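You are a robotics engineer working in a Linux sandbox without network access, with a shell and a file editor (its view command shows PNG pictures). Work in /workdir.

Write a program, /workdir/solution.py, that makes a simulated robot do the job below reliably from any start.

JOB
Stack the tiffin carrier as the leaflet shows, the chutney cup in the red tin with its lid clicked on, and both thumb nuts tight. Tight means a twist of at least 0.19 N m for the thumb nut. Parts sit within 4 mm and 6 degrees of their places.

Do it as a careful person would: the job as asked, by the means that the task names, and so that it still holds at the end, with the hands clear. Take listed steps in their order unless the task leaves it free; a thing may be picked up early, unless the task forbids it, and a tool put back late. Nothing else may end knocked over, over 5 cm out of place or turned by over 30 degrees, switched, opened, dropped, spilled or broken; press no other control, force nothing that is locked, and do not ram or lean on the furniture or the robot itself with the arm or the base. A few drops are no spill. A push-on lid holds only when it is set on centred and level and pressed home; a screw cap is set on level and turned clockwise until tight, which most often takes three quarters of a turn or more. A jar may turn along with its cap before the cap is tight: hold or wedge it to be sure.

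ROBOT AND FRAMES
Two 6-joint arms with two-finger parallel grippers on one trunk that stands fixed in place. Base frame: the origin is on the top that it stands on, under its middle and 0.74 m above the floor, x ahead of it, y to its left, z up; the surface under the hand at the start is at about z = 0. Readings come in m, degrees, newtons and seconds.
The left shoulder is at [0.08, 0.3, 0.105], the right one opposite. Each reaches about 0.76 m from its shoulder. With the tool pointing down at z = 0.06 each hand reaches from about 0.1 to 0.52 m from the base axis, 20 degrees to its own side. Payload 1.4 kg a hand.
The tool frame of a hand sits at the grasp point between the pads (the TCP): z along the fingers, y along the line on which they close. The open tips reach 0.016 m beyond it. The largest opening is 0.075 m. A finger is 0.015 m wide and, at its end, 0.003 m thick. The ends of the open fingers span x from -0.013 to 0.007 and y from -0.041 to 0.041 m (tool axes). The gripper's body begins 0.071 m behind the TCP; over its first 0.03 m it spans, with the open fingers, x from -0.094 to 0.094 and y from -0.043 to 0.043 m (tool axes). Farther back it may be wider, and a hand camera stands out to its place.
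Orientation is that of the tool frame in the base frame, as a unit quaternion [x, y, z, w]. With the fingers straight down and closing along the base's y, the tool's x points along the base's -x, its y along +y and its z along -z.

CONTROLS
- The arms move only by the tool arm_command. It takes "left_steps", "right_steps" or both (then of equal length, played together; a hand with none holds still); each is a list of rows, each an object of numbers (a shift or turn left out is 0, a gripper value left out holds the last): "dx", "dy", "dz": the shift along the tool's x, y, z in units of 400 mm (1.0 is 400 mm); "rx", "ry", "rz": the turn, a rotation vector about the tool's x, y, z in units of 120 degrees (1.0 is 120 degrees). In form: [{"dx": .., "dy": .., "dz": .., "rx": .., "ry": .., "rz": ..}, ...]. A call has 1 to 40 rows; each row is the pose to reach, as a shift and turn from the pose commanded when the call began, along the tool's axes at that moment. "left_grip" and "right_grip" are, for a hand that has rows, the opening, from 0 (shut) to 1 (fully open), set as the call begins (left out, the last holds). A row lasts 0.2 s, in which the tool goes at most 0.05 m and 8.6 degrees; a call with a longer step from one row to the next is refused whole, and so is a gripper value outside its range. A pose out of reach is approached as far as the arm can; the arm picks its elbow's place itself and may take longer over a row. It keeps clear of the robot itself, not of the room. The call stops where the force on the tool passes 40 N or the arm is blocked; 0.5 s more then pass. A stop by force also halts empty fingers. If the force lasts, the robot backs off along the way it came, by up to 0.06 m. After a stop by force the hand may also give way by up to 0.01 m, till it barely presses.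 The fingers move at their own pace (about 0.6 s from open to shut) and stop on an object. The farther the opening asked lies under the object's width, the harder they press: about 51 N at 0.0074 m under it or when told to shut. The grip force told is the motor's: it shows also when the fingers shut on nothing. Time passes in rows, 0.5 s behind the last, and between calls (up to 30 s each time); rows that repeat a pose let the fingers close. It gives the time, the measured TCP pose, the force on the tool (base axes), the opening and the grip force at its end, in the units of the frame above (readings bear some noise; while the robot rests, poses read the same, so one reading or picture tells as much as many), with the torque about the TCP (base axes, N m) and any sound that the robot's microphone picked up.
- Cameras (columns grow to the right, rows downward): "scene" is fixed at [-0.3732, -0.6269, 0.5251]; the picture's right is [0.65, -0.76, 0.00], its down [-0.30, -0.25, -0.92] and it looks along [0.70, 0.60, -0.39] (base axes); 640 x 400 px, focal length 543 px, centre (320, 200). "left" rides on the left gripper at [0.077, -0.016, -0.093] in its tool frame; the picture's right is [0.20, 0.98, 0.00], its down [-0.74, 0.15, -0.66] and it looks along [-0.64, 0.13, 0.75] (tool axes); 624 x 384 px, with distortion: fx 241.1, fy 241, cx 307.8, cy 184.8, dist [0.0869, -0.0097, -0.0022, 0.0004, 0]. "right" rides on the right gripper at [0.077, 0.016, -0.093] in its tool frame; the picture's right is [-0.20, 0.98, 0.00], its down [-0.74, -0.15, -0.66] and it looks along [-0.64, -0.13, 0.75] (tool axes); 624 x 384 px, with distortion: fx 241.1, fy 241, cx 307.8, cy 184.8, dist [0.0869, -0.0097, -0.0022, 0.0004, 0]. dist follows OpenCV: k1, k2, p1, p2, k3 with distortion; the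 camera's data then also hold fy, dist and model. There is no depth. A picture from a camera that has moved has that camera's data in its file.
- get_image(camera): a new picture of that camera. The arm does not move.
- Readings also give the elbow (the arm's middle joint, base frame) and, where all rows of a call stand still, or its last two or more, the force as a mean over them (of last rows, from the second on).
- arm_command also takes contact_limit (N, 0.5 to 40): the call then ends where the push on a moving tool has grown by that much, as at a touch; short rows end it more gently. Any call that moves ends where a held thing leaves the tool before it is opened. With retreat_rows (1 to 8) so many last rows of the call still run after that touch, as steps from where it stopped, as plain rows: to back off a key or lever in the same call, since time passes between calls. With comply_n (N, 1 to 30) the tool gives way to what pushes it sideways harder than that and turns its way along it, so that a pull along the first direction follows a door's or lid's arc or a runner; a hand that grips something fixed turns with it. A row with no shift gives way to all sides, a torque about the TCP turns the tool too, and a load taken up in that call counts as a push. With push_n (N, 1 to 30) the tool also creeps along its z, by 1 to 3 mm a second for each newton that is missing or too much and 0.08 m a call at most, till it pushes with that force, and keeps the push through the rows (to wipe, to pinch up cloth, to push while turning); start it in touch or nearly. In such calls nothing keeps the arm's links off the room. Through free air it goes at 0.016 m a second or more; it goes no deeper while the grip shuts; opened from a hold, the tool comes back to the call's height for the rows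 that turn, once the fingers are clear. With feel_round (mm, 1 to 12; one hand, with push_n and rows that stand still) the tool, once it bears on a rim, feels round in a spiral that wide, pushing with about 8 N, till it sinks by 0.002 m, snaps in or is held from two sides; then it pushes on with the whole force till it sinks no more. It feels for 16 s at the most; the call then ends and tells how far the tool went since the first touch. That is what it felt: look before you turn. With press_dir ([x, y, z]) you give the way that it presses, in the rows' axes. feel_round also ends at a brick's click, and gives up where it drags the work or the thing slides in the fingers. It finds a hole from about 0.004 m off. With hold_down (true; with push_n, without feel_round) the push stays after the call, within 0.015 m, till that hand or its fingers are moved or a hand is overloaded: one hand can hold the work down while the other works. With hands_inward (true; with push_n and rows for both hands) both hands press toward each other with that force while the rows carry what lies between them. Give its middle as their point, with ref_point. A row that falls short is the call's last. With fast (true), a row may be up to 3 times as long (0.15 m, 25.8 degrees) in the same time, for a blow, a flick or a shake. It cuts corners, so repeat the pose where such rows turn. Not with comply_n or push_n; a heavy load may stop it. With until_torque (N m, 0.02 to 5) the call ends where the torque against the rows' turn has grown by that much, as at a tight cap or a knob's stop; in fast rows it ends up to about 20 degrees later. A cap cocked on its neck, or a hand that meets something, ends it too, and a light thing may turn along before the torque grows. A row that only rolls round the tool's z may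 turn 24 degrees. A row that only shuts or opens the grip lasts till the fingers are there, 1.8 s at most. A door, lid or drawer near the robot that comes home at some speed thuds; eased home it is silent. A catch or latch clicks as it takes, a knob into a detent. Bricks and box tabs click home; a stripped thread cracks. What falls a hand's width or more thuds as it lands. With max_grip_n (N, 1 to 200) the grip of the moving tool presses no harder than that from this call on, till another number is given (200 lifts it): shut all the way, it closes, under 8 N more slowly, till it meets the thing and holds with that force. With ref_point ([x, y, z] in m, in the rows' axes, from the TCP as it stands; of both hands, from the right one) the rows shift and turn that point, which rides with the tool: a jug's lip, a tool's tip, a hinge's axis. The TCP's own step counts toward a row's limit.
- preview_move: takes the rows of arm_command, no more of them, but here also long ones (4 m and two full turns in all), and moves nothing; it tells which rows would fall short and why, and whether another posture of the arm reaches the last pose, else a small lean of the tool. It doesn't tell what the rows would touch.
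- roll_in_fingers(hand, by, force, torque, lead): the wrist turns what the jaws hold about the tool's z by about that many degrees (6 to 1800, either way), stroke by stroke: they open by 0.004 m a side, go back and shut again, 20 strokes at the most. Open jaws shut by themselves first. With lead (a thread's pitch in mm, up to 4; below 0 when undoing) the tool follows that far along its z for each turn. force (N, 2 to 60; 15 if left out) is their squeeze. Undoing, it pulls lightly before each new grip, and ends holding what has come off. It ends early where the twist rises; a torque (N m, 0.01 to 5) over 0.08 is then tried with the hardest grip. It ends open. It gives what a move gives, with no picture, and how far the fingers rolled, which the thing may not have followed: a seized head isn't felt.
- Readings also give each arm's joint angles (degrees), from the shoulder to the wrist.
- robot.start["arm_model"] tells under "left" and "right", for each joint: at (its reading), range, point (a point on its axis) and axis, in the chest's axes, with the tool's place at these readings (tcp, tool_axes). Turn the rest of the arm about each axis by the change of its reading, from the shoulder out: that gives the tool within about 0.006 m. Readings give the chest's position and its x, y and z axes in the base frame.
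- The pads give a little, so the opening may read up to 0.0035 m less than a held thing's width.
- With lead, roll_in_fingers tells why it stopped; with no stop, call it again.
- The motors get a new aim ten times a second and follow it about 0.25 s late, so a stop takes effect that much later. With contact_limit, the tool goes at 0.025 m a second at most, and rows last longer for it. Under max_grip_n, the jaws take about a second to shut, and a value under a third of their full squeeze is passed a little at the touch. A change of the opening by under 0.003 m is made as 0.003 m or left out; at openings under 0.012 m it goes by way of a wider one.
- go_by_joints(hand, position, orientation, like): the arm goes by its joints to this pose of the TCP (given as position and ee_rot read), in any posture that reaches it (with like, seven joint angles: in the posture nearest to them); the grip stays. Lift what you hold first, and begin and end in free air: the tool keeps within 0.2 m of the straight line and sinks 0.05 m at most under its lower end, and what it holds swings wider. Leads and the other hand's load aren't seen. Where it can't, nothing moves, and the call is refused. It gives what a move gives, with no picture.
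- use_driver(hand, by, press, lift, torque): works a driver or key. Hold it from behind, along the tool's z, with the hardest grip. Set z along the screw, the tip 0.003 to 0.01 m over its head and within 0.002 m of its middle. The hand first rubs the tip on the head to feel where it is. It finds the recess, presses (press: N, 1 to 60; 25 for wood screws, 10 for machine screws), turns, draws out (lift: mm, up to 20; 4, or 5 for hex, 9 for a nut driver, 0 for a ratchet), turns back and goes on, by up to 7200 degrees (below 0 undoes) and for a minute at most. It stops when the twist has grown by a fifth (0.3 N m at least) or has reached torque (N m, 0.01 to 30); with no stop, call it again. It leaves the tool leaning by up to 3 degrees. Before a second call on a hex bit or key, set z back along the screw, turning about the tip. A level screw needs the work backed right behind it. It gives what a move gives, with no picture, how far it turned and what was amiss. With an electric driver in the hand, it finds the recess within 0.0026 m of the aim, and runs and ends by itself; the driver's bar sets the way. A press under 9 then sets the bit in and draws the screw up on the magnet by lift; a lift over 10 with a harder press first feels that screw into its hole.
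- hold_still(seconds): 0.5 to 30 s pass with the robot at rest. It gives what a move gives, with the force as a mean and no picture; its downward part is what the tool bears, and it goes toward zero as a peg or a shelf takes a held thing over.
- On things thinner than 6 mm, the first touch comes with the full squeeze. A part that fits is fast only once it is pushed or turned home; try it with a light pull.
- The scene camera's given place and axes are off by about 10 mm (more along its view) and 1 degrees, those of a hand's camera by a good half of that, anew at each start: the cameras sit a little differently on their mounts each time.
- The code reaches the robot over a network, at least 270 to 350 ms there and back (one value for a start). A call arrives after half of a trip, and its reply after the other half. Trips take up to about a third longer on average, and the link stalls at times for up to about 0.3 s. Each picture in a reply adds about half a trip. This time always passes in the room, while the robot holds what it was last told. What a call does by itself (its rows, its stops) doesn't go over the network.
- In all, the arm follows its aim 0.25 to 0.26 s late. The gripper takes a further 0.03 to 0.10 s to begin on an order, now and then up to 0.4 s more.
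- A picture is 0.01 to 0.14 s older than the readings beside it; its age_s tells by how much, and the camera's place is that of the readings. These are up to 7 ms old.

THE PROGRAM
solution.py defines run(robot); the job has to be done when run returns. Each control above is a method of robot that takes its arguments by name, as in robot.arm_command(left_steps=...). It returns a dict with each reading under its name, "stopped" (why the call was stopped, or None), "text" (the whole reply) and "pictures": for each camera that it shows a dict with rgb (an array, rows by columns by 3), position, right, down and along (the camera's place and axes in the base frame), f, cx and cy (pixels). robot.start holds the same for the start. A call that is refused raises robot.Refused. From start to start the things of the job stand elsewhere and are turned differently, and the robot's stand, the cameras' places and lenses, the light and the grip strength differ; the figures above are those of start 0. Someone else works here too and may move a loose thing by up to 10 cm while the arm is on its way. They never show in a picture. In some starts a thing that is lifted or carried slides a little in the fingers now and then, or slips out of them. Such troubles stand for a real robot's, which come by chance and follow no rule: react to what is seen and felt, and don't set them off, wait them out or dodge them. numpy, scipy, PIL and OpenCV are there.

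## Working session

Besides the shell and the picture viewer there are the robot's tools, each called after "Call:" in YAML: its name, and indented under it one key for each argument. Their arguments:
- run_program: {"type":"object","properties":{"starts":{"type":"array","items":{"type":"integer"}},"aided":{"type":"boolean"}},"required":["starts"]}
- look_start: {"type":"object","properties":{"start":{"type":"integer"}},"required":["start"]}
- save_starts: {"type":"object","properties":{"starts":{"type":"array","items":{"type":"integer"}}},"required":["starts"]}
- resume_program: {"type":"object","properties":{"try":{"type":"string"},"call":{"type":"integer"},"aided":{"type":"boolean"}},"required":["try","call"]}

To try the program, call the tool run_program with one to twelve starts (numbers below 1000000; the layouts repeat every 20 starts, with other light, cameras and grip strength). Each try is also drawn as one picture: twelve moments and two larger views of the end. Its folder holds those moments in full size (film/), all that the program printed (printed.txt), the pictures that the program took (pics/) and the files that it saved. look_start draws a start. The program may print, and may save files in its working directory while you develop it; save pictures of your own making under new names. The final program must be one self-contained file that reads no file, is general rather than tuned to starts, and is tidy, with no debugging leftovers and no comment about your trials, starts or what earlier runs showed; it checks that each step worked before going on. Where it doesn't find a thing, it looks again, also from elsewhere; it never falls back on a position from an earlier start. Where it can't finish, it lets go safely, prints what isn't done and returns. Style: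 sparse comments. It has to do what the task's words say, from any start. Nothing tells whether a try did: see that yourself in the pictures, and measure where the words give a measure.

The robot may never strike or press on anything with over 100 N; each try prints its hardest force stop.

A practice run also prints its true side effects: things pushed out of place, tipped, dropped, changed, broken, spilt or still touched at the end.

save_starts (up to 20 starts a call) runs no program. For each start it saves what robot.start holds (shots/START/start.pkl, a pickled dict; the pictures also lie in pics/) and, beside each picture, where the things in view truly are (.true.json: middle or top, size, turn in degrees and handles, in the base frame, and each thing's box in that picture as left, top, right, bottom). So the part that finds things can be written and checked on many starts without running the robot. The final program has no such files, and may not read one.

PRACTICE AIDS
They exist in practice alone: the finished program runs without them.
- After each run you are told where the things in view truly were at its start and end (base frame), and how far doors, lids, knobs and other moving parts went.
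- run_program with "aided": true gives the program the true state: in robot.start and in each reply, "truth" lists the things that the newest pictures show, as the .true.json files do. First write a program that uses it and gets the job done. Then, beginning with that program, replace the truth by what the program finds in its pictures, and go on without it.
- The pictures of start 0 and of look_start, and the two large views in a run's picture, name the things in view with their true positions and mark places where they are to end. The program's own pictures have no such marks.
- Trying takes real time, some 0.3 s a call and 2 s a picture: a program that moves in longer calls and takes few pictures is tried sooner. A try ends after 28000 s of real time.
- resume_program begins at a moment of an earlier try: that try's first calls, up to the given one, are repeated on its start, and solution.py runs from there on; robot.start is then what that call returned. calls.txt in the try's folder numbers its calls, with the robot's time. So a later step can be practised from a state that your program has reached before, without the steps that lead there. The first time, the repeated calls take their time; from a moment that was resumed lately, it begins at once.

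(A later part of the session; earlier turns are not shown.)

Call:
run_program:
  starts: [0]
  aided: true

```text
start 0: the program ran to its end; ended at 16 s after 13 calls; force stops 0; side effects: none; picture: runs/003_start0/film.png
truly, at the start (base frame, m): tiffin frame middle [0.378, 0.021, 0.106], turned 180.0 degrees; green tiffin tin middle [0.446, -0.367, 0.028], turned -85.0 degrees; blue tiffin tin middle [0.285, 0.329, 0.028], turned -75.0 degrees; yellow tiffin tin middle [0.297, -0.162, 0.028], turned -76.0 degrees; red tiffin tin middle [0.442, 0.32, 0.028], turned -84.0 degrees; chutney cup middle [0.465, 0.185, 0.016], turned -90.0 degrees; tiffin lid middle [0.442, -0.189, 0.017], turned -93.0 degrees; tiffin handle middle [0.322, -0.357, 0.025], turned -61.0 degrees; chutney cup lid middle [0.385, 0.185, 0.009], turned -90.0 degrees; thumb nut middle [0.324, 0.152, 0.011], turned 136.0 degrees; thumb nut middle [0.263, 0.185, 0.011], turned -90.0 degrees; small tiffin tray middle [0.37, 0.275, 0.006], turned -90.0 degrees; large tiffin tray middle [0.372, -0.278, 0.006], turned -89.0 degrees; tiffin leaflet middle [0.638, 0.314, 0.133], turned -90.0 degrees
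truly, at the end (base frame, m): tiffin frame middle [0.378, 0.021, 0.106], turned 180.0 degrees; green tiffin tin middle [0.446, -0.367, 0.028], turned -85.0 degrees; blue tiffin tin middle [0.285, 0.329, 0.028], turned -75.0 degrees; yellow tiffin tin middle [0.297, -0.162, 0.028], turned -76.0 degrees; red tiffin tin middle [0.442, 0.32, 0.028], turned -84.0 degrees; chutney cup middle [0.465, 0.185, 0.016], turned -90.0 degrees; tiffin lid middle [0.442, -0.189, 0.017], turned -93.0 degrees; tiffin handle middle [0.322, -0.357, 0.025], turned -61.0 degrees; chutney cup lid middle [0.385, 0.185, 0.009], turned -90.0 degrees; thumb nut middle [0.324, 0.152, 0.011], turned 136.0 degrees; thumb nut middle [0.263, 0.185, 0.011], turned -90.0 degrees; large tiffin tray middle [0.372, -0.278, 0.006], turned -89.0 degrees; tiffin leaflet middle [0.638, 0.314, 0.133], turned -90.0 degrees; small tiffin tray middle [0.37, 0.275, 0.006], turned -90.0 degrees
start']
move [0.36, 0.3, 0.25] 5 err [ 0.0278 -0.0059 -0.0998] [-0.9167 -0.4584  0.3438] None [] 1.3 1.9812119007110596 [-0.3, -0.3, -2.0]
time_s: 1.3
left_position: [0.3878, 0.2941, 0.1502]
left_ee_rot: [-0.003, 1.0, -0.008, 0.004]
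left_contact_force: [-0.3, -0.3, -2.0]
left_torque: [0.0, -0.12, 0.02]
left_opening: 0.075
left_grip_force: 0.0
left_joint angles: [0.5, 22.5, 0.0, 71.7, 85.4, 89.1, 0.9]
left_elbow: [0.1811, 0.299, 0.349]
left hand out of reach, approached as far as the arm can: row 3 (row 3: joint 4 at its end (1 is at the shoulder); short by 0.031 m and 0.0 degrees)
right_position: [0.3984, -0.2927, 0.1267]
right_ee_rot: [0.004, 1.0, 0.007, -0.001]
right_contact_force: [-0.1, 0.2, 0.5]
right_torque: [0.0, 0.01, 0.02]
right_opening: 0.075
right_grip_force: 0.1
right_joint angles: [0.7, 25.0, 0.0, 73.7, 81.4, 89.2, 1.1]
right_elbow: [0.1911, -0.298, 0.3442]
left joints allow a turn about the tool's z of: [120.0, -120.0]
chest position: [-0.0002, 0.0001, 0.1051]
chest axes: [[1.0, 0.0, 0.0], [0.0, 1.0, 0.0], [0.0, 0.0, 1.0]]
dict_keys(['stopped', 'text', 'time_s', 'left_position', 'left_ee_rot', 'left_contact_force', 'left_torque', 'left_opening', 'left_grip_force', 'left_joint angles', 'left_elbow', 'left hand out of reach, approached as far as the arm can', 'right_position', 'right_ee_rot', 'right_contact_force', 'right_torque', 'right_opening', 'right_grip_force', 'right_joint angles', 'right_elbow', "left joints allow a turn about the tool's z of", 'chest position', 'chest axes', 'truth', 'pictures'])
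move [0.42, 0.3, 0.32] 8 err [ 0.0167 -0.0053 -0.0917] [-1.3433  2.7149 -0.3735] None [] 3.7 3.6298835277557373 [2.5, -0.9, 2.7]
move [0.5, 0.41, 0.33] 5 err [ 0.0207 -0.0018 -0.0873] [-0.2766 -0.5669  1.1356] None [] 6.2 2.658808469772339 [-4.5, -2.1, -3.8]
move [0.5, 0.22, 0.33] 7 err [ 0.0198 -0.0036 -0.0934] [-0.5611  0.9698 -1.7786] None [] 8.9 3.1552841663360596 [-1.8, 0.5, -2.2]
move [0.47, 0.22, 0.24] 4 err [ 0.0213  0.0016 -0.0998] [ 0.4929  3.0566 -0.2919] None [] 11.0 2.4268088340759277 [5.3, -0.2, 0.0]
move [0.47, 0.32, 0.24] 4 err [ 0.0221 -0.0011 -0.0965] [-0.3657  1.4608  2.0802] None [] 13.1 2.6658852100372314 [4.5, -0.3, 1.0]
move [0.47, 0.41, 0.24] 3 err [ 0.019  -0.0005 -0.085 ] [ 0.0576 -1.0508  2.257 ] None [] 15.0 2.0286943912506104 [-3.7, -1.3, -2.2]
taken
dict_keys(['stopped', 'text', 'taken', 'truth', 'pictures']) dict_keys(['position', 'right', 'down', 'along', 'f', 'cx', 'cy', 'fy', 'dist', 'model', 'age_s', 'rgb'])
```

```bash
cd /workdir; ls runs/003_start0 runs/003_start0/pics runs/003_start0/film; cat runs/003_start0/calls.txt; head -c 600 runs/003_start0/printed.txt; python3 - <<'E'
import cv2,glob,numpy as np
f=sorted(glob.glob('runs/003_start0/pics/*_left.png'))[1:]
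ims=[cv2.imread(x)[::-1,::-1] for x in f]
cv2.imwrite('tmp/a.png',np.vstack([np.hstack(ims[:3]),np.hstack(ims[3:6])]))
E
```

```text
runs/003_start0:
calls.txt
film
film.png
pics
printed.txt
solution.py

runs/003_start0/film:
00_0s.png
01_0s.png
02_6s.png
03_6s.png
04_6s.png
05_6s.png
06_11s.png
07_11s.png
08_11s.png
09_11s.png
10_16s.png
11_16s.png

runs/003_start0/pics:
000_left.json
000_left.png
000_right.json
000_right.png
000_scene.json
000_scene.png
003_left.json
003_left.png
006_left.json
006_left.png
008_left.json
008_left.png
010_left.json
010_left.png
013_left.json
013_left.png
015_left.json
015_left.png
1 1.3 s arm_command
2 3.7 s arm_command
3 4.0 s get_image
4 6.2 s arm_command
5 6.5 s get_image
6 8.9 s arm_command
7 9.2 s get_image
8 11.0 s arm_command
9 11.3 s get_image
10 13.1 s arm_command
11 13.4 s get_image
12 15.0 s arm_command
13 15.3 s get_image
['Refused', 'start']
move [0.36, 0.3, 0.25] 5 err [ 0.0278 -0.0059 -0.0998] [-0.9167 -0.4584  0.3438] None [] 1.3 1.9812119007110596 [-0.3, -0.3, -2.0]
time_s: 1.3
left_position: [0.3878, 0.2941, 0.1502]
left_ee_rot: [-0.003, 1.0, -0.008, 0.004]
left_contact_force: [-0.3, -0.3, -2.0]
left_torque: [0.0, -0.12, 0.02]
left_opening: 0.075
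left_grip_force: 0.0
left_joint angles: [0.5, 22.5, 0.0, 71.7, 85.4, 89.1, 0.9]
left_elbow: [0.1811, 0.299, 0.349]
left hand out of reach, approached as far as the arm can: row 3 (row 3: joint 4 at its end (1 is at the shoulder); short by 0.031 m and 0.0 degrees)
```

View /workdir/tmp/a.png

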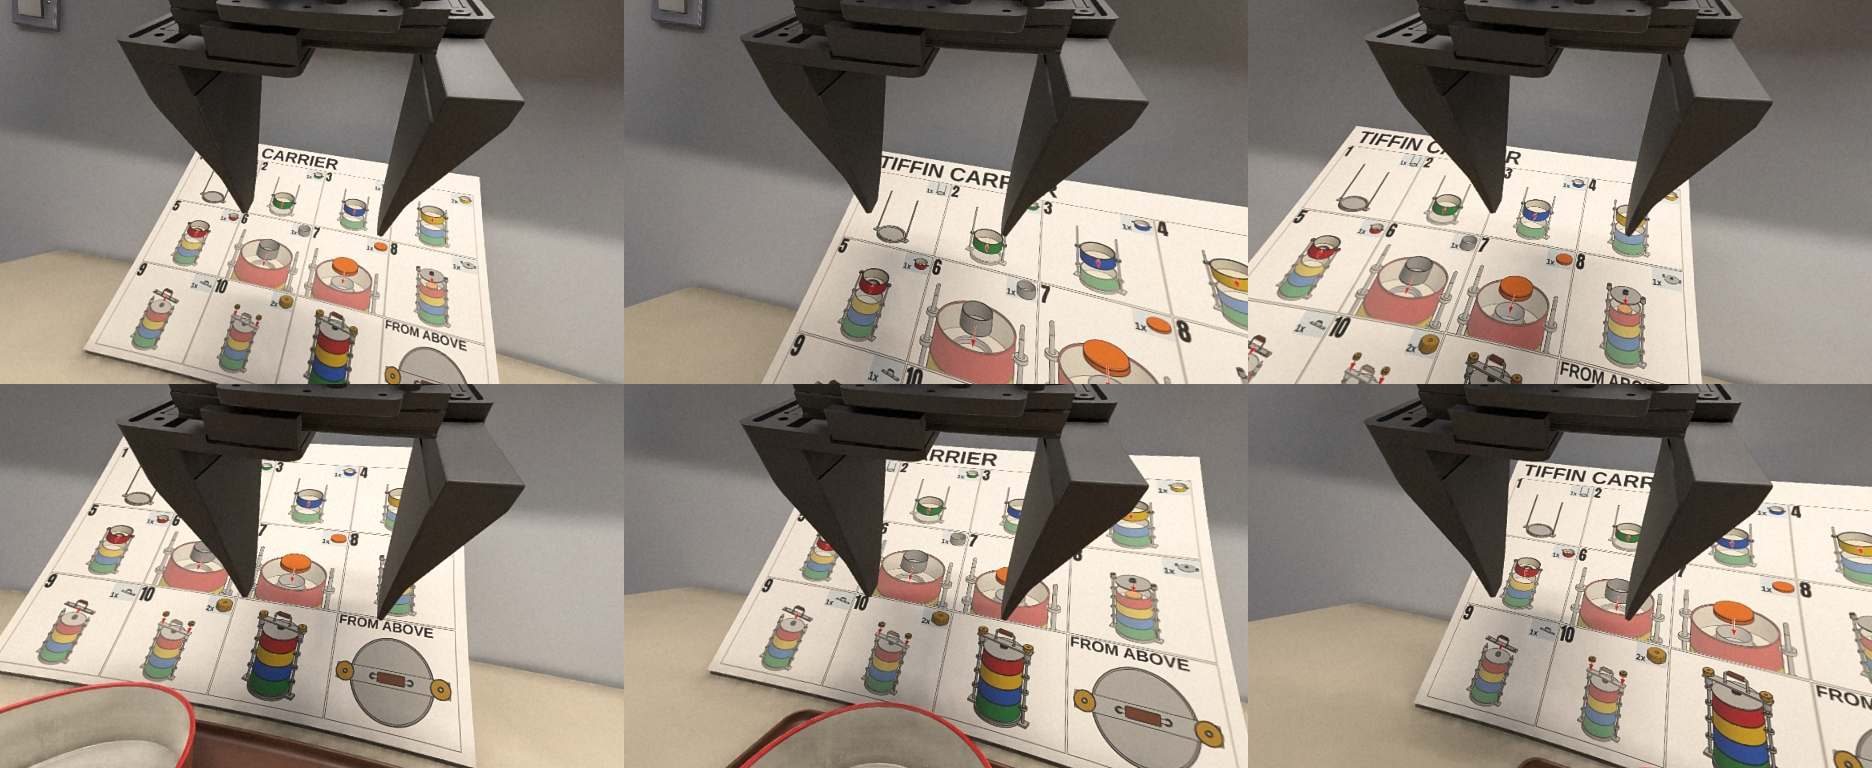

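```bash
cd /workdir; mkdir -p src; cat > src/kin.py <<'E'
import time

import cv2
import numpy as np
from scipy import ndimage, optimize
from scipy.spatial.transform import Rotation

SIDES = ("left", "right")
SIGN = {"left": 1.0, "right": -1.0}
UP = np.array([0.0, 0.0, 1.0])
rad, deg, norm = np.radians, np.degrees, np.linalg.norm


# ---------------------------------------------------------------- poses

def pose(rot=None, at=None):
    T = np.eye(4)
    if rot is not None:
        T[:3, :3] = rot
    if at is not None:
        T[:3, 3] = at
    return T


def shift(x, y, z):
    return pose(at=(x, y, z))


def turn(axis, angle):
    i, j = ((1, 2), (2, 0), (0, 1))["xyz".index(axis)]
    c, s = np.cos(rad(angle)), np.sin(rad(angle))
    T = np.eye(4)
    T[i, i], T[i, j], T[j, i], T[j, j] = c, -s, s, c
    return T


def inv(T):
    return pose(T[:3, :3].T, -T[:3, :3].T @ T[:3, 3])


def apply(T, points):
    return np.asarray(points) @ T[:3, :3].T + T[:3, 3]


def twist(v):
    return pose(cv2.Rodrigues(np.array(v[3:6], float))[0], v[:3])


def untwist(T):
    return np.r_[T[:3, 3], Rotation.from_matrix(T[:3, :3]).as_rotvec()]


def blend(A, B, t):
    return A @ twist(untwist(inv(A) @ B) * t)


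def gap(A, B):
    v = untwist(inv(A) @ B)
    return norm(v[:3]), deg(norm(v[3:]))


def wrap(angle, period=360.0):
    return (angle + period / 2) % period - period / 2


def yaw_of(T):
    return deg(np.arctan2(T[1, 0], T[0, 0]))


def tilt_of(T):
    return deg(np.arccos(np.clip(T[2, 2], -1, 1)))


def standing(x, y, z, yaw=0.0):
    return shift(x, y, z) @ turn("z", yaw)


def unit(v):
    return np.asarray(v, float) / norm(v)


def tool_pose(at, heading, lean, roll=0.0):
    """Fingers down, leaning outward along the heading, then rolled about themselves."""
    return shift(*at) @ turn("z", heading) @ turn("y", 180 - lean) @ turn("z", roll)


# ---------------------------------------------------------------- arm kinematics

UPPER_ARM, FOREARM, WRIST = 0.264, (-0.06, 0.0, 0.245), 0.074
WRIST_TO_TCP = np.array([0.044, 0.0, 0.166])
JOINT_LOW = np.array([-148.0, -88.0, 2.0, -88.0, -88.0, -118.0])
JOINT_HIGH = np.array([148.0, 118.0, 175.0, 88.0, 88.0, 118.0])


def arm_root(side):
    return np.array([0.06, 0.3 * SIGN[side], 0.105])


def joints_of(side, reading):
    j, s = reading[side + "_joint angles"], SIGN[side]
    return np.array([-s * j[0], j[1], j[3], j[4], s * (90 - j[5]), -s * j[6]])


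def links(side, q):
    shoulder = shift(*arm_root(side)) @ turn("z", q[0]) @ shift(0.02, 0, 0) @ turn("y", q[1])
    elbow = shoulder @ shift(0, 0, UPPER_ARM) @ turn("y", q[2])
    pitch = elbow @ shift(*FOREARM) @ turn("y", q[3])
    wrist = pitch @ shift(0, 0, WRIST) @ turn("x", q[4])
    return shoulder, elbow, pitch, wrist, wrist @ turn("z", q[5]) @ shift(*WRIST_TO_TCP)


def forward(side, q):
    return links(side, q)[-1]


def inverse(side, T):
    """Joint angles of one tool pose or of a stack of them; NaN where out of reach."""
    R = T[..., :3, :3]
    w = T[..., :3, 3] - R @ WRIST_TO_TCP - arm_root(side)
    q0 = np.arctan2(w[..., 1], w[..., 0])
    c, s = np.cos(q0)[..., None], np.sin(q0)[..., None]
    out, across, up = c * R[..., 0, :] + s * R[..., 1, :], c * R[..., 1, :] - s * R[..., 0, :], R[..., 2, :]
    q4 = -np.arcsin(np.clip(across[..., 2], -1, 1))
    q5 = np.arctan2(across[..., 0], across[..., 1])
    pitch = np.arctan2(out[..., 2], up[..., 2]) % (2 * np.pi)
    x = np.hypot(w[..., 0], w[..., 1]) - 0.02 - WRIST * np.sin(pitch)
    z = w[..., 2] - WRIST * np.cos(pitch)
    fore = norm(FOREARM)
    cosine = (x * x + z * z - UPPER_ARM ** 2 - fore ** 2) / (2 * UPPER_ARM * fore)
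    bend = np.arccos(np.where(np.abs(cosine) <= 1, cosine, np.nan))
    q1 = np.arctan2(x, z) - np.arctan2(fore * np.sin(bend), UPPER_ARM + fore * np.cos(bend))
    q2 = bend - np.arctan2(FOREARM[0], FOREARM[2])
    return deg(np.stack([q0, q1, q2, pitch - q1 - q2, q4, q5], -1))


def joint_margin(q):
    room = np.minimum(q - JOINT_LOW, JOINT_HIGH - q)
    room[..., 2] = np.minimum(room[..., 2], q[..., 2] - 25)
    return np.nan_to_num(room.min(-1), nan=-90.0)


def read_pose(side, reading):
    return pose(Rotation.from_quat(reading[side + "_ee_rot"]).as_matrix(), reading[side + "_position"])

E
cat > tmp/t.py <<'E'
exec(open('src/kin.py').read())
import pickle
np.set_printoptions(precision=4,suppress=True,linewidth=200)
for s in (0,1,15):
    d=pickle.load(open(f'shots/{s}/start.pkl','rb'))
    for h in SIDES:
        q=joints_of(h,d);T=read_pose(h,d)
        print(q,untwist(inv(forward(h,q))@T),inverse(h,T)-q)
print('min lean for radial distance (rows) and z (cols), roll 0 / 90')
for roll in (0,90):
  for r in (.2,.25,.3,.35,.4,.45,.5,.55,.6):
    o=[]
    for z in (.02,.05,.1,.15,.19,.21,.23,.25,.27,.3):
        l=[le for le in range(-30,90) if joint_margin(inverse('left',tool_pose((.06+r,.3,z),0,le,roll)))>1]
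        o.append(l[0] if l else None)
    print(roll,r,o)
E
python3 tmp/t.py
python3 - <<'E'
import cv2,numpy as np
a=cv2.imread('/workdir/shots/0/pics/000_scene.png')[60:260,400:560]
b=cv2.imread('/workdir/shots/10/pics/000_scene.png')[100:300,140:300]
c=cv2.imread('/workdir/shots/0/pics/000_scene.png')[30:230,170:330]
cv2.imwrite('/workdir/tmp/a.png',cv2.resize(np.hstack([a,b,c]),None,fx=3,fy=3,interpolation=cv2.INTER_CUBIC))
E
```

```text
[-0.6 25.2 78.  77.4  0.9 -1. ] [-0.0002  0.      0.0001  0.0004 -0.0007 -0.0009] [ 0.0196  0.013   0.0083 -0.0613  0.0247 -0.0342]
[ 0.7 25.  73.7 81.4 -0.8  1.1] [ 0.0001 -0.0003 -0.0001 -0.0001  0.      0.001 ] [-0.0526 -0.0108 -0.0019  0.015  -0.0038  0.005 ]
[-0.6 25.1 76.6 78.8  1.  -1. ] [ 0.      0.0001  0.0002 -0.0013 -0.001   0.0011] [-0.0248 -0.0618  0.1174 -0.1099 -0.077   0.035 ]
[ 0.6 25.9 73.7 81.4 -0.9 -0.1] [-0.      0.0002  0.0006 -0.0004  0.0005  0.0001] [ 0.0234  0.0265  0.1054 -0.105  -0.0216  0.0276]
[-0.6 25.  76.8 78.5  0.6 -1. ] [-0.      0.0004  0.0005 -0.0004  0.0006  0.001 ] [ 0.0359  0.0389  0.0743 -0.0768 -0.0227  0.0939]
[-32.2   7.2  97.8  75.7   0.4 -31.2] [ 0.0001  0.0001  0.0001  0.0005 -0.0001  0.0006] [ 0.0141 -0.0506  0.08   -0.0468  0.0211  0.0479]
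min lean for radial distance (rows) and z (cols), roll 0 / 90
0 0.2 [-30, -30, -23, -7, 5, 11, 16, 22, 27, 33]
0 0.25 [-30, -30, -19, -6, 4, 9, 14, 19, 24, 30]
0 0.3 [-28, -23, -13, -3, 6, 10, 15, 19, 23, 30]
0 0.35 [-20, -15, -7, 2, 9, 13, 17, 21, 25, 31]
0 0.4 [-11, -8, -1, 7, 14, 17, 21, 25, 28, 34]
0 0.45 [-2, 1, 7, 14, 20, 23, 27, 30, 34, 40]
0 0.5 [9, 12, 17, 23, 29, 32, 35, 39, 42, 48]
0 0.55 [21, 23, 28, 33, 39, 42, 45, 48, 51, 56]
0 0.6 [32, 34, 38, 44, 48, 51, 54, 57, 60, 64]
90 0.2 [-30, -30, -21, -5, 7, 12, 17, 22, 27, 33]
90 0.25 [-30, -30, -18, -6, 4, 9, 13, 18, 22, 28]
90 0.3 [-30, -25, -15, -5, 4, 8, 12, 16, 20, 26]
90 0.35 [-23, -19, -11, -2, 6, 9, 13, 17, 21, 26]
90 0.4 [-16, -13, -6, 2, 9, 12, 16, 19, 23, 28]
90 0.45 [-9, -6, 0, 7, 13, 16, 20, 23, 26, 31]
90 0.5 [-1, 2, 7, 14, 19, 22, 25, 29, 32, 38]
90 0.55 [10, 13, 18, 23, 29, 32, 34, 38, 41, 46]
90 0.6 [22, 24, 28, 34, 39, 41, 44, 47, 50, 55]
```

View /workdir/tmp/a.png

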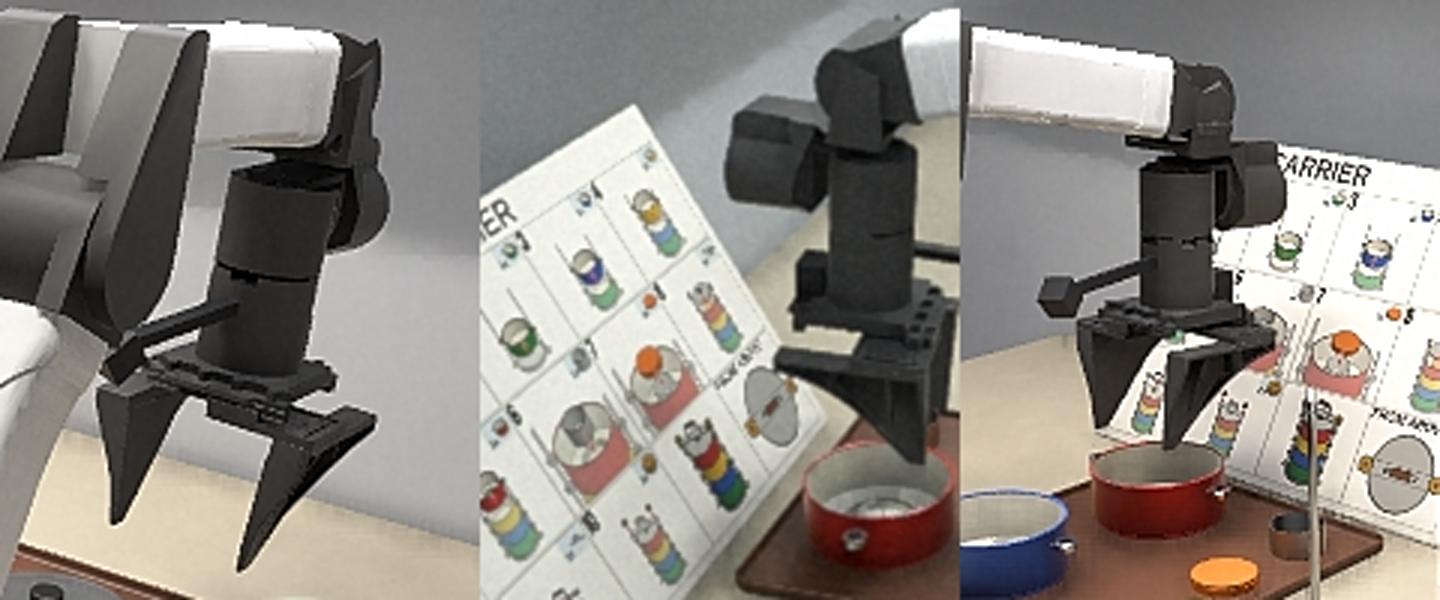

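```bash
cd /workdir; cat > src/dev.py <<'E'

import pickle, traceback
np.set_printoptions(precision=4,suppress=True,linewidth=200)
class Logger:
    def __init__(s,robot):
        s._r=robot;s.start=robot.start;s.Refused=robot.Refused;s.log=[('start',{},robot.start,None)];s.note=None
    def __getattr__(s,n):
        f=getattr(s._r,n)
        def call(**k):
            r=f(**k)
            r2=dict(r)
            if r.get('pictures'):
                r2['pictures']={c:dict(p,rgb=cv2.imencode('.png',p['rgb'])[1]) for c,p in r['pictures'].items()}
            s.log.append((n,k,r2,s.note));s.note=None
            return r
        return call
    def save(s):
        pickle.dump(s.log,open('log.pkl','wb'))
def run(robot):
    lg=Logger(robot)
    try: main(lg)
    except Exception: traceback.print_exc(file=__import__('sys').stdout)
    finally: lg.save()
E
cat > src/x_base.py <<'E'
def mount(side):
    s=SIGN[side]
    z=unit([-.643,.133*s,.754]);x=unit([.2026*s,.9793,0]);x=unit(x-z*(x@z))
    return pose(np.c_[x,np.cross(z,x),z],[.0773,-.016*s,-.0932])
class Arm:
    def __init__(s,robot,h):
        s.robot=robot;s.h=h;s.take(robot.start);s.cmd=s.now.copy()
    def take(s,r):
        s.r=r;s.now=read_pose(s.h,r);s.q=joints_of(s.h,r)
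    def rows(s,Ts):
        return [dict(zip(('dx','dy','dz','rx','ry','rz'),map(float,untwist(inv(s.cmd)@T)/np.r_[[.4]*3,[rad(120)]*3]))) for T in Ts]
    def play(s,Ts,grip=None,**k):
        if grip is not None:k[s.h+'_grip']=grip
        s.robot.note=(s.h,s.cmd,Ts[-1])
        s.take(s.robot.arm_command(**{s.h+'_steps':s.rows(Ts)},**k));s.cmd=Ts[-1]
        if s.r['stopped'] or 'out of reach' in s.r['text']: print('STOP',s.r['text'])
    def go(s,T,grip=None,step=.04,**k):
        a,b=inverse(s.h,s.cmd),inverse(s.h,T)
        n=1
        while 1:
            Ts=[s.cmd]+[forward(s.h,a+(b-a)*(i+1)/n) for i in range(n)]
            g=np.array([gap(A,B) for A,B in zip(Ts,Ts[1:])]).max(0)
            if g[0]<step and g[1]<8:break
            n+=1
        Ts=Ts[1:]+[Ts[-1]]
        while Ts:
            m=max(i+1 for i,X in enumerate(Ts[:40]) if all(gap(s.cmd,Y)[1]<110 and gap(s.cmd,Y)[0]<.39 for Y in Ts[:i+1]))
            s.play(Ts[:m],grip,**k);Ts=Ts[m:]
    def pic(s):
        return s.robot.get_image(camera=s.h)
GP=np.array([[x,y,z] for x,y,z in [(0,.045,.016),(0,-.045,.016),(0,0,.016),(.012,.07,-.07),(.012,-.07,-.07),(-.094,.07,-.07),(-.094,-.07,-.07),(-.04,.06,-.03),(-.04,-.06,-.03),(0,.06,-.03),(0,-.06,-.03),(-.094,0,-.07),(0,0,-.07),(-.044,0,-.07),(.08,0,-.09),(.04,0,-.1),(-.044,0,-.13),(-.044,0,-.17),(-.1,0,-.17)]])
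def clear(T,things):
    P=apply(T,GP);m=P[:,2].min()-.0
    for t in things:
        n=t['name'];c=np.array(t['centre'])
        if n=='tiffin frame':
            for sg in(-1,1):
                r=c[:2]+sg*.066*np.array([np.cos(rad(t['yaw'])),np.sin(rad(t['yaw']))])
                m=min(m,np.hypot(norm(P[:,:2]-r,axis=1),np.maximum(P[:,2]-.213,0)).min()-.02)
        elif n=='tiffin leaflet':
            m=min(m,np.maximum((c[0]-.1+P[:,2]*.36)-P[:,0],np.maximum(np.abs(P[:,1]-c[1])-.21,P[:,2]-.27)).min()-.01)
        elif 'tray' not in n and 'size' in t:
            m=min(m,np.hypot(np.maximum(norm(P[:,:2]-c[:2],axis=1)-t['size'][0]/2,0),np.maximum(P[:,2]-t['foot_top_z'][1],0)).min())
    return m
def view(side,tg,dist,elev,things,az=None,rng=np.random.default_rng(0),px=(312,100)):
    best=None;M=mount(side);root=arm_root(side);h0=deg(np.arctan2(tg[1]-root[1],tg[0]-root[0]))
    for i in range(3000):
        T=tool_pose((0,0,0),h0+rng.uniform(-90,90),rng.uniform(-25,70),rng.uniform(-180,180))
        u=rng.uniform(200,420);v=rng.uniform(50,120)
        d=(T@M)[:3,:3]@unit([(u-308)/241,(v-185)/241,1])
        T[:3,3]=np.array(tg)-d*dist-(T@M)[:3,3]
        c=abs(deg(np.arcsin(-d[2]))-elev)+abs(u-312)*.03
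        if az is not None:c+=abs(wrap(deg(np.arctan2(d[1],d[0]))-az))*.4
        if best and c>best[0]:continue
        if joint_margin(inverse(side,T))<4 or clear(T,things)<.025:continue
        best=(c,T)
    return best and best[1]
def safe_go(A,T,things,grip=None):
    def ok(a,b): return all(clear(forward(A.h,a+(b-a)*t),things)>.012 for t in np.linspace(.05,.95,20))
    a,b=inverse(A.h,A.cmd),inverse(A.h,T)
    if not ok(a,b):
        up=lambda q:np.r_[q[0],min(q[1],10),60,70,q[4]*.5,q[5]]
        A.go(forward(A.h,up(a)));A.go(forward(A.h,up(b)))
    A.go(T,grip)
E
cat > src/x1.py <<'E'
def main(robot):
    things=robot.start['truth'];things=things['things'] if isinstance(things,dict) else things
    L,Rr=Arm(robot,'left'),Arm(robot,'right')
    print(robot.preview_move(left_steps=[dict(dx=0.01)])['text'])
    th={t['name']:t for t in things}
    f=th['tiffin frame'];ax=np.array([np.cos(rad(f['yaw'])),np.sin(rad(f['yaw'])),0]);fc=np.array(f['centre'])*[1,1,0]
    def c(n,z):return np.r_[th[n]['centre'][:2],z]
    jobs=[(Rr,c('tiffin lid',.01),.17,80),(Rr,c('tiffin lid',.01),.2,40),(Rr,c('tiffin handle',.02),.18,80),(Rr,c('tiffin handle',.02),.18,40),(Rr,c('yellow tiffin tin',.03),.2,80),(Rr,c('yellow tiffin tin',.03),.2,35),
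       (Rr,fc+[0,0,.1],.3,20),(Rr,fc+[0,0,.02],.2,45),(Rr,fc+ax*.066+[0,0,.2],.1,10),(Rr,fc-ax*.066+[0,0,.2],.12,50),(Rr,fc+[0,0,.1],.3,70),(Rr,None,0,0),
       (L,c('red tiffin tin',.03),.19,80),(L,c('red tiffin tin',.03),.2,40),(L,c('chutney cup',.02),.16,75),(L,c('chutney cup',.02),.17,35),(L,c('chutney cup lid',.01),.16,35),(L,c('thumb nut',.01),.15,80),(L,c('thumb nut',.01),.15,40),(L,c('blue tiffin tin',.03),.19,30)]
    for A,tg,d,e in jobs:
        if tg is None:
            safe_go(A,forward('right',[-20,10,60,70,0,0]),things);continue
        T=None
        while T is None: T=view(A.h,tg,d,e,things);d+=.015
        safe_go(A,T,things);A.pic()
        print(A.h,tg,round(d,3),inverse(A.h,T),A.q-inverse(A.h,T),A.r[A.h+'_contact_force'])
    safe_go(L,forward('left',[-20,10,60,70,0,0]),things)
    for roll in (0,90,-90):
        X=tool_pose((.33,.1,.36),-40,60,roll);L.go(X,grip=1 if roll<=0 else 0)
        if roll==0:
            T=view('right',apply(X,[-.02,0,-.05]),.27,0,things);Rr.go(T)
        Rr.pic();L.pic()
E
cat src/kin.py src/x_base.py src/x1.py src/dev.py > solution.py
```

```text
(no output)
```

Call:
run_program:
  starts: [2]
  aided: true

```text
start 2: the program ran to its end; ended at 128 s after 67 calls; force stops 0; side effects: none; picture: runs/004_start2/film.png
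truly, at the start (base frame, m): tiffin frame middle [0.407, 0.02, 0.106], turned -110.0 degrees; green tiffin tin middle [0.442, -0.37, 0.028], turned -86.0 degrees; blue tiffin tin middle [0.298, 0.32, 0.028], turned -95.0 degrees; yellow tiffin tin middle [0.298, -0.192, 0.028], turned -93.0 degrees; red tiffin tin middle [0.442, 0.32, 0.028], turned -84.0 degrees; chutney cup middle [0.478, 0.192, 0.016], turned -63.0 degrees; tiffin lid middle [0.442, -0.192, 0.017], turned -94.0 degrees; tiffin handle middle [0.298, -0.37, 0.025], turned -82.0 degrees; chutney cup lid middle [0.385, 0.185, 0.009], turned -90.0 degrees; thumb nut middle [0.284, 0.207, 0.011], turned -80.0 degrees; thumb nut middle [0.24, 0.162, 0.011], turned -81.0 degrees; small tiffin tray middle [0.37, 0.275, 0.006], turned -90.0 degrees; large tiffin tray middle [0.37, -0.28, 0.006], turned -90.0 degrees; tiffin leaflet middle [0.64, 0.29, 0.133], turned -90.0 degrees
truly, at the end (base frame, m): tiffin frame middle [0.407, 0.016, 0.106], turned -111.0 degrees; green tiffin tin middle [0.442, -0.37, 0.028], turned -86.0 degrees; blue tiffin tin middle [0.298, 0.32, 0.028], turned -95.0 degrees; yellow tiffin tin middle [0.298, -0.192, 0.028], turned -93.0 degrees; red tiffin tin middle [0.442, 0.32, 0.028], turned -84.0 degrees; chutney cup middle [0.478, 0.192, 0.016], turned -63.0 degrees; tiffin lid middle [0.442, -0.192, 0.017], turned -94.0 degrees; tiffin handle middle [0.298, -0.37, 0.025], turned -82.0 degrees; chutney cup lid middle [0.385, 0.185, 0.009], turned -90.0 degrees; thumb nut middle [0.284, 0.207, 0.011], turned -80.0 degrees; small tiffin tray middle [0.37, 0.275, 0.006], turned -90.0 degrees; mould cap middle [0.507, 0.08, 0.725], turned -90.0 degrees; tiffin leaflet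 middle [0.64, 0.29, 0.133], turned -90.0 degrees
298 -0.37   0.02 ] 0.195 [  2.3107 -13.6248 123.0461  54.3811  30.8673  53.5718] [-0.6107  0.1248 -0.5461  0.8189 -1.7673 -1.3718] [2.2, 0.2, 0.9]
right [ 0.298 -0.192  0.03 ] 0.215 [  5.7135   1.1063 102.4053  76.9649  -1.5746  62.8762] [-0.0135 -0.7063  1.0947 -0.9649  1.3746 -0.2762] [-2.1, -1.2, -2.9]
right [ 0.298 -0.192  0.03 ] 0.215 [ 40.1348 -39.4049 139.2714  44.0759  12.8128 -23.713 ] [-0.2348  0.4049 -0.9714  1.0241 -0.9128  1.113 ] [1.0, -1.0, 1.9]
right [0.407 0.02  0.1  ] 0.315 [ 55.7477 -33.8984 131.429   28.1864  22.9649  56.4123] [-0.5477 -0.2016  1.171   0.8136 -1.2649 -1.3123] [-0.3, -1.8, -2.4]
right [0.407 0.02  0.02 ] 0.215 [ 64.6898  17.8491 101.959   30.3729  30.6285 -49.2485] [ 0.3102 -0.6491 -0.759   1.4271 -1.2285  0.3485] [-0.3, 1.0, 2.0]
right [ 0.3844 -0.042   0.2   ] 0.115 [ 45.6612  -5.7164 103.6664  18.9539  22.3223  -3.0861] [ 0.1388  0.8164 -0.9664  2.0461 -1.2223  0.4861] [2.3, 3.8, 2.6]
right [0.4296 0.082  0.2   ] 0.135 [ 62.8104  32.0078  56.6894  60.9517  18.9393 -83.7484] [ 0.4896 -0.1078  0.8106  1.1483 -1.1393  0.7484] [-2.6, -3.0, -3.2]
right [0.407 0.02  0.1  ] 0.315 [  48.4412   16.0967   54.9331   81.4705    2.7854 -103.7082] [ 0.1588  0.9033  0.2669 -1.1705  1.0146  1.2082] [-0.6, 0.6, -1.2]
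left [0.442 0.32  0.03 ] 0.205 [ 19.9749  27.3307  78.0259  78.054   13.8468 -82.207 ] [-0.3749 -1.1307 -0.7259  0.046  -1.0468  1.207 ] [-2.2, -1.8, 0.9]
left [0.442 0.32  0.03 ] 0.215 [-20.1009  20.1344  88.5288  59.583  -35.2835  -7.0354] [ 0.0009  1.6656 -1.0288  1.117   1.1835 -1.0646] [4.8, -2.8, 0.7]
left [0.478 0.192 0.02 ] 0.175 [  -4.3667   22.2677   89.961    63.8674    2.669  -100.9488] [-0.3333 -0.9677 -0.561   0.8326 -0.569   0.5488] [0.6, -0.2, 1.7]
left [0.478 0.192 0.02 ] 0.185 [-26.5489   9.6922 106.7403  46.4919 -40.0938 -92.2077] [ 0.2489  1.4078 -1.0403  1.1081  1.5938 -1.2923] [3.9, -2.8, 0.3]
left [0.385 0.185 0.01 ] 0.175 [-30.9643  -1.993  121.5171  43.2516 -35.3599 -82.9445] [ 0.3643  0.993  -0.4171  0.5484 -0.6401 -1.2555] [3.2, -2.6, 1.2]
left [0.24  0.162 0.01 ] 0.165 [-68.337    7.8248 118.8745  64.2079 -12.0666  74.7123] [ 0.537  -0.9248  0.8255 -1.1079 -0.7334 -1.1123] [-0.9, 3.6, -0.5]
left [0.24  0.162 0.01 ] 0.165 [-58.1201  -1.0841 122.4908  55.7881 -34.3298 -37.9708] [-0.2799  0.9841 -0.9908  0.9119  1.1298  1.3708] [1.0, -2.8, 1.0]
left [0.298 0.32  0.03 ] 0.205 [-43.192    0.1292 123.2865  60.53   -47.9304 -21.7975] [-0.608  -0.4292 -1.0865 -0.53    1.5304 -1.8025] [-0.6, -0.5, 2.1]
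```

```bash
cd /workdir; ls runs/004_start2; head -12 runs/004_start2/printed.txt | cut -c1-250; cat > tmp/lib.py <<'E'
import pickle,cv2,numpy as np,glob,sys
np.set_printoptions(precision=4,suppress=True,linewidth=200)
def rundir(n):
    return glob.glob(f'/workdir/runs/{int(n):03d}_*')[0]
def load(n):
    return pickle.load(open(rundir(n)+'/log.pkl','rb'))
def pics(n):
    out=[];last=None
    for i,(name,k,r,note) in enumerate(load(n)):
        if 'left_position' in r:last=r
        for c,p in (r.get('pictures') or {}).items():
            p=dict(p)
            if p['rgb'].ndim<3:p['rgb']=cv2.imdecode(p['rgb'],1)
            p.update(cam=c,call=i,reading=last,truth=r.get('truth'),note=note);out.append(p)
    return out
def sheet(ims,cols,path='/workdir/tmp/a.png',scale=1):
    h=max(i.shape[0] for i in ims);w=max(i.shape[1] for i in ims)
    S=np.zeros((h*((len(ims)+cols-1)//cols),w*cols,3),np.uint8)
    for k,i in enumerate(ims):S[k//cols*h:k//cols*h+i.shape[0],k%cols*w:k%cols*w+i.shape[1]]=i
    if scale!=1:S=cv2.resize(S,None,fx=scale,fy=scale,interpolation=cv2.INTER_CUBIC if scale>1 else cv2.INTER_AREA)
    cv2.imwrite(path,S[:,:,::-1])
E
python3 - <<'E'
exec(open('tmp/lib.py').read())
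P=pics(4)[3:]
print(len(P))
sheet([p['rgb'][:260][::-1,::-1] for p in P[:19]],3)
sheet([p['rgb'][::-1,::-1] for p in P[19::2]],3,'tmp/b.png')
E
```

```text
calls.txt
film
film.png
log.pkl
pics
printed.txt
solution.py
every row is in reach
right [ 0.442 -0.192  0.01 ] 0.185 [ 3.7913 33.5862 71.2187 73.2489 -2.1811 48.114 ] [-0.3913 -0.9862 -0.3187  1.0511  0.8811 -1.114 ] [-2.4, -0.3, -0.7]
right [ 0.442 -0.192  0.01 ] 0.215 [ -0.4162  11.7989  98.994   47.0901 -31.8233 -31.7347] [ 0.4162  1.3011 -0.994   0.9099  1.2233  1.2347] [5.2, 0.1, 0.8]
right [ 0.298 -0.37   0.02 ] 0.195 [-24.6775  18.0019  91.879   78.1228   1.0894  22.8071] [ 0.2775 -1.3019  1.321  -0.6228 -0.7894 -1.0071] [-3.8, 2.0, -1.5]
right [ 0.298 -0.37   0.02 ] 0.195 [  2.3107 -13.6248 123.0461  54.3811  30.8673  53.5718] [-0.6107  0.1248 -0.5461  0.8189 -1.7673 -1.3718] [2.2, 0.2, 0.9]
right [ 0.298 -0.192  0.03 ] 0.215 [  5.7135   1.1063 102.4053  76.9649  -1.5746  62.8762] [-0.0135 -0.7063  1.0947 -0.9649  1.3746 -0.2762] [-2.1, -1.2, -2.9]
right [ 0.298 -0.192  0.03 ] 0.215 [ 40.1348 -39.4049 139.2714  44.0759  12.8128 -23.713 ] [-0.2348  0.4049 -0.9714  1.0241 -0.9128  1.113 ] [1.0, -1.0, 1.9]
right [0.407 0.02  0.1  ] 0.315 [ 55.7477 -33.8984 131.429   28.1864  22.9649  56.4123] [-0.5477 -0.2016  1.171   0.8136 -1.2649 -1.3123] [-0.3, -1.8, -2.4]
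right [0.407 0.02  0.02 ] 0.215 [ 64.6898  17.8491 101.959   30.3729  30.6285 -49.2485] [ 0.3102 -0.6491 -0.759   1.4271 -1.2285  0.3485] [-0.3, 1.0, 2.0]
right [ 0.3844 -0.042   0.2   ] 0.115 [ 45.6612  -5.7164 103.6664  18.9539  22.3223  -3.0861] [ 0.1388  0.8164 -0.9664  2.0461 -1.2223  0.4861] [2.3, 3.8, 2.6]
right [0.4296 0.082  0.2   ] 0.135 [ 62.8104  32.0078  56.6894  60.9517  18.9393 -83.7484] [ 0.4896 -0.1078  0.8106  1.1483 -1.1393  0.7484] [-2.6, -3.0, -3.2]
right [0.407 0.02  0.1  ] 0.315 [  48.4412   16.0967   54.9331   81.4705    2.7854 -103.7082] [ 0.1588  0.9033  0.2669 -1.1705  1.0146  1.2082] [-0.6, 0.6, -1.2]
25
```

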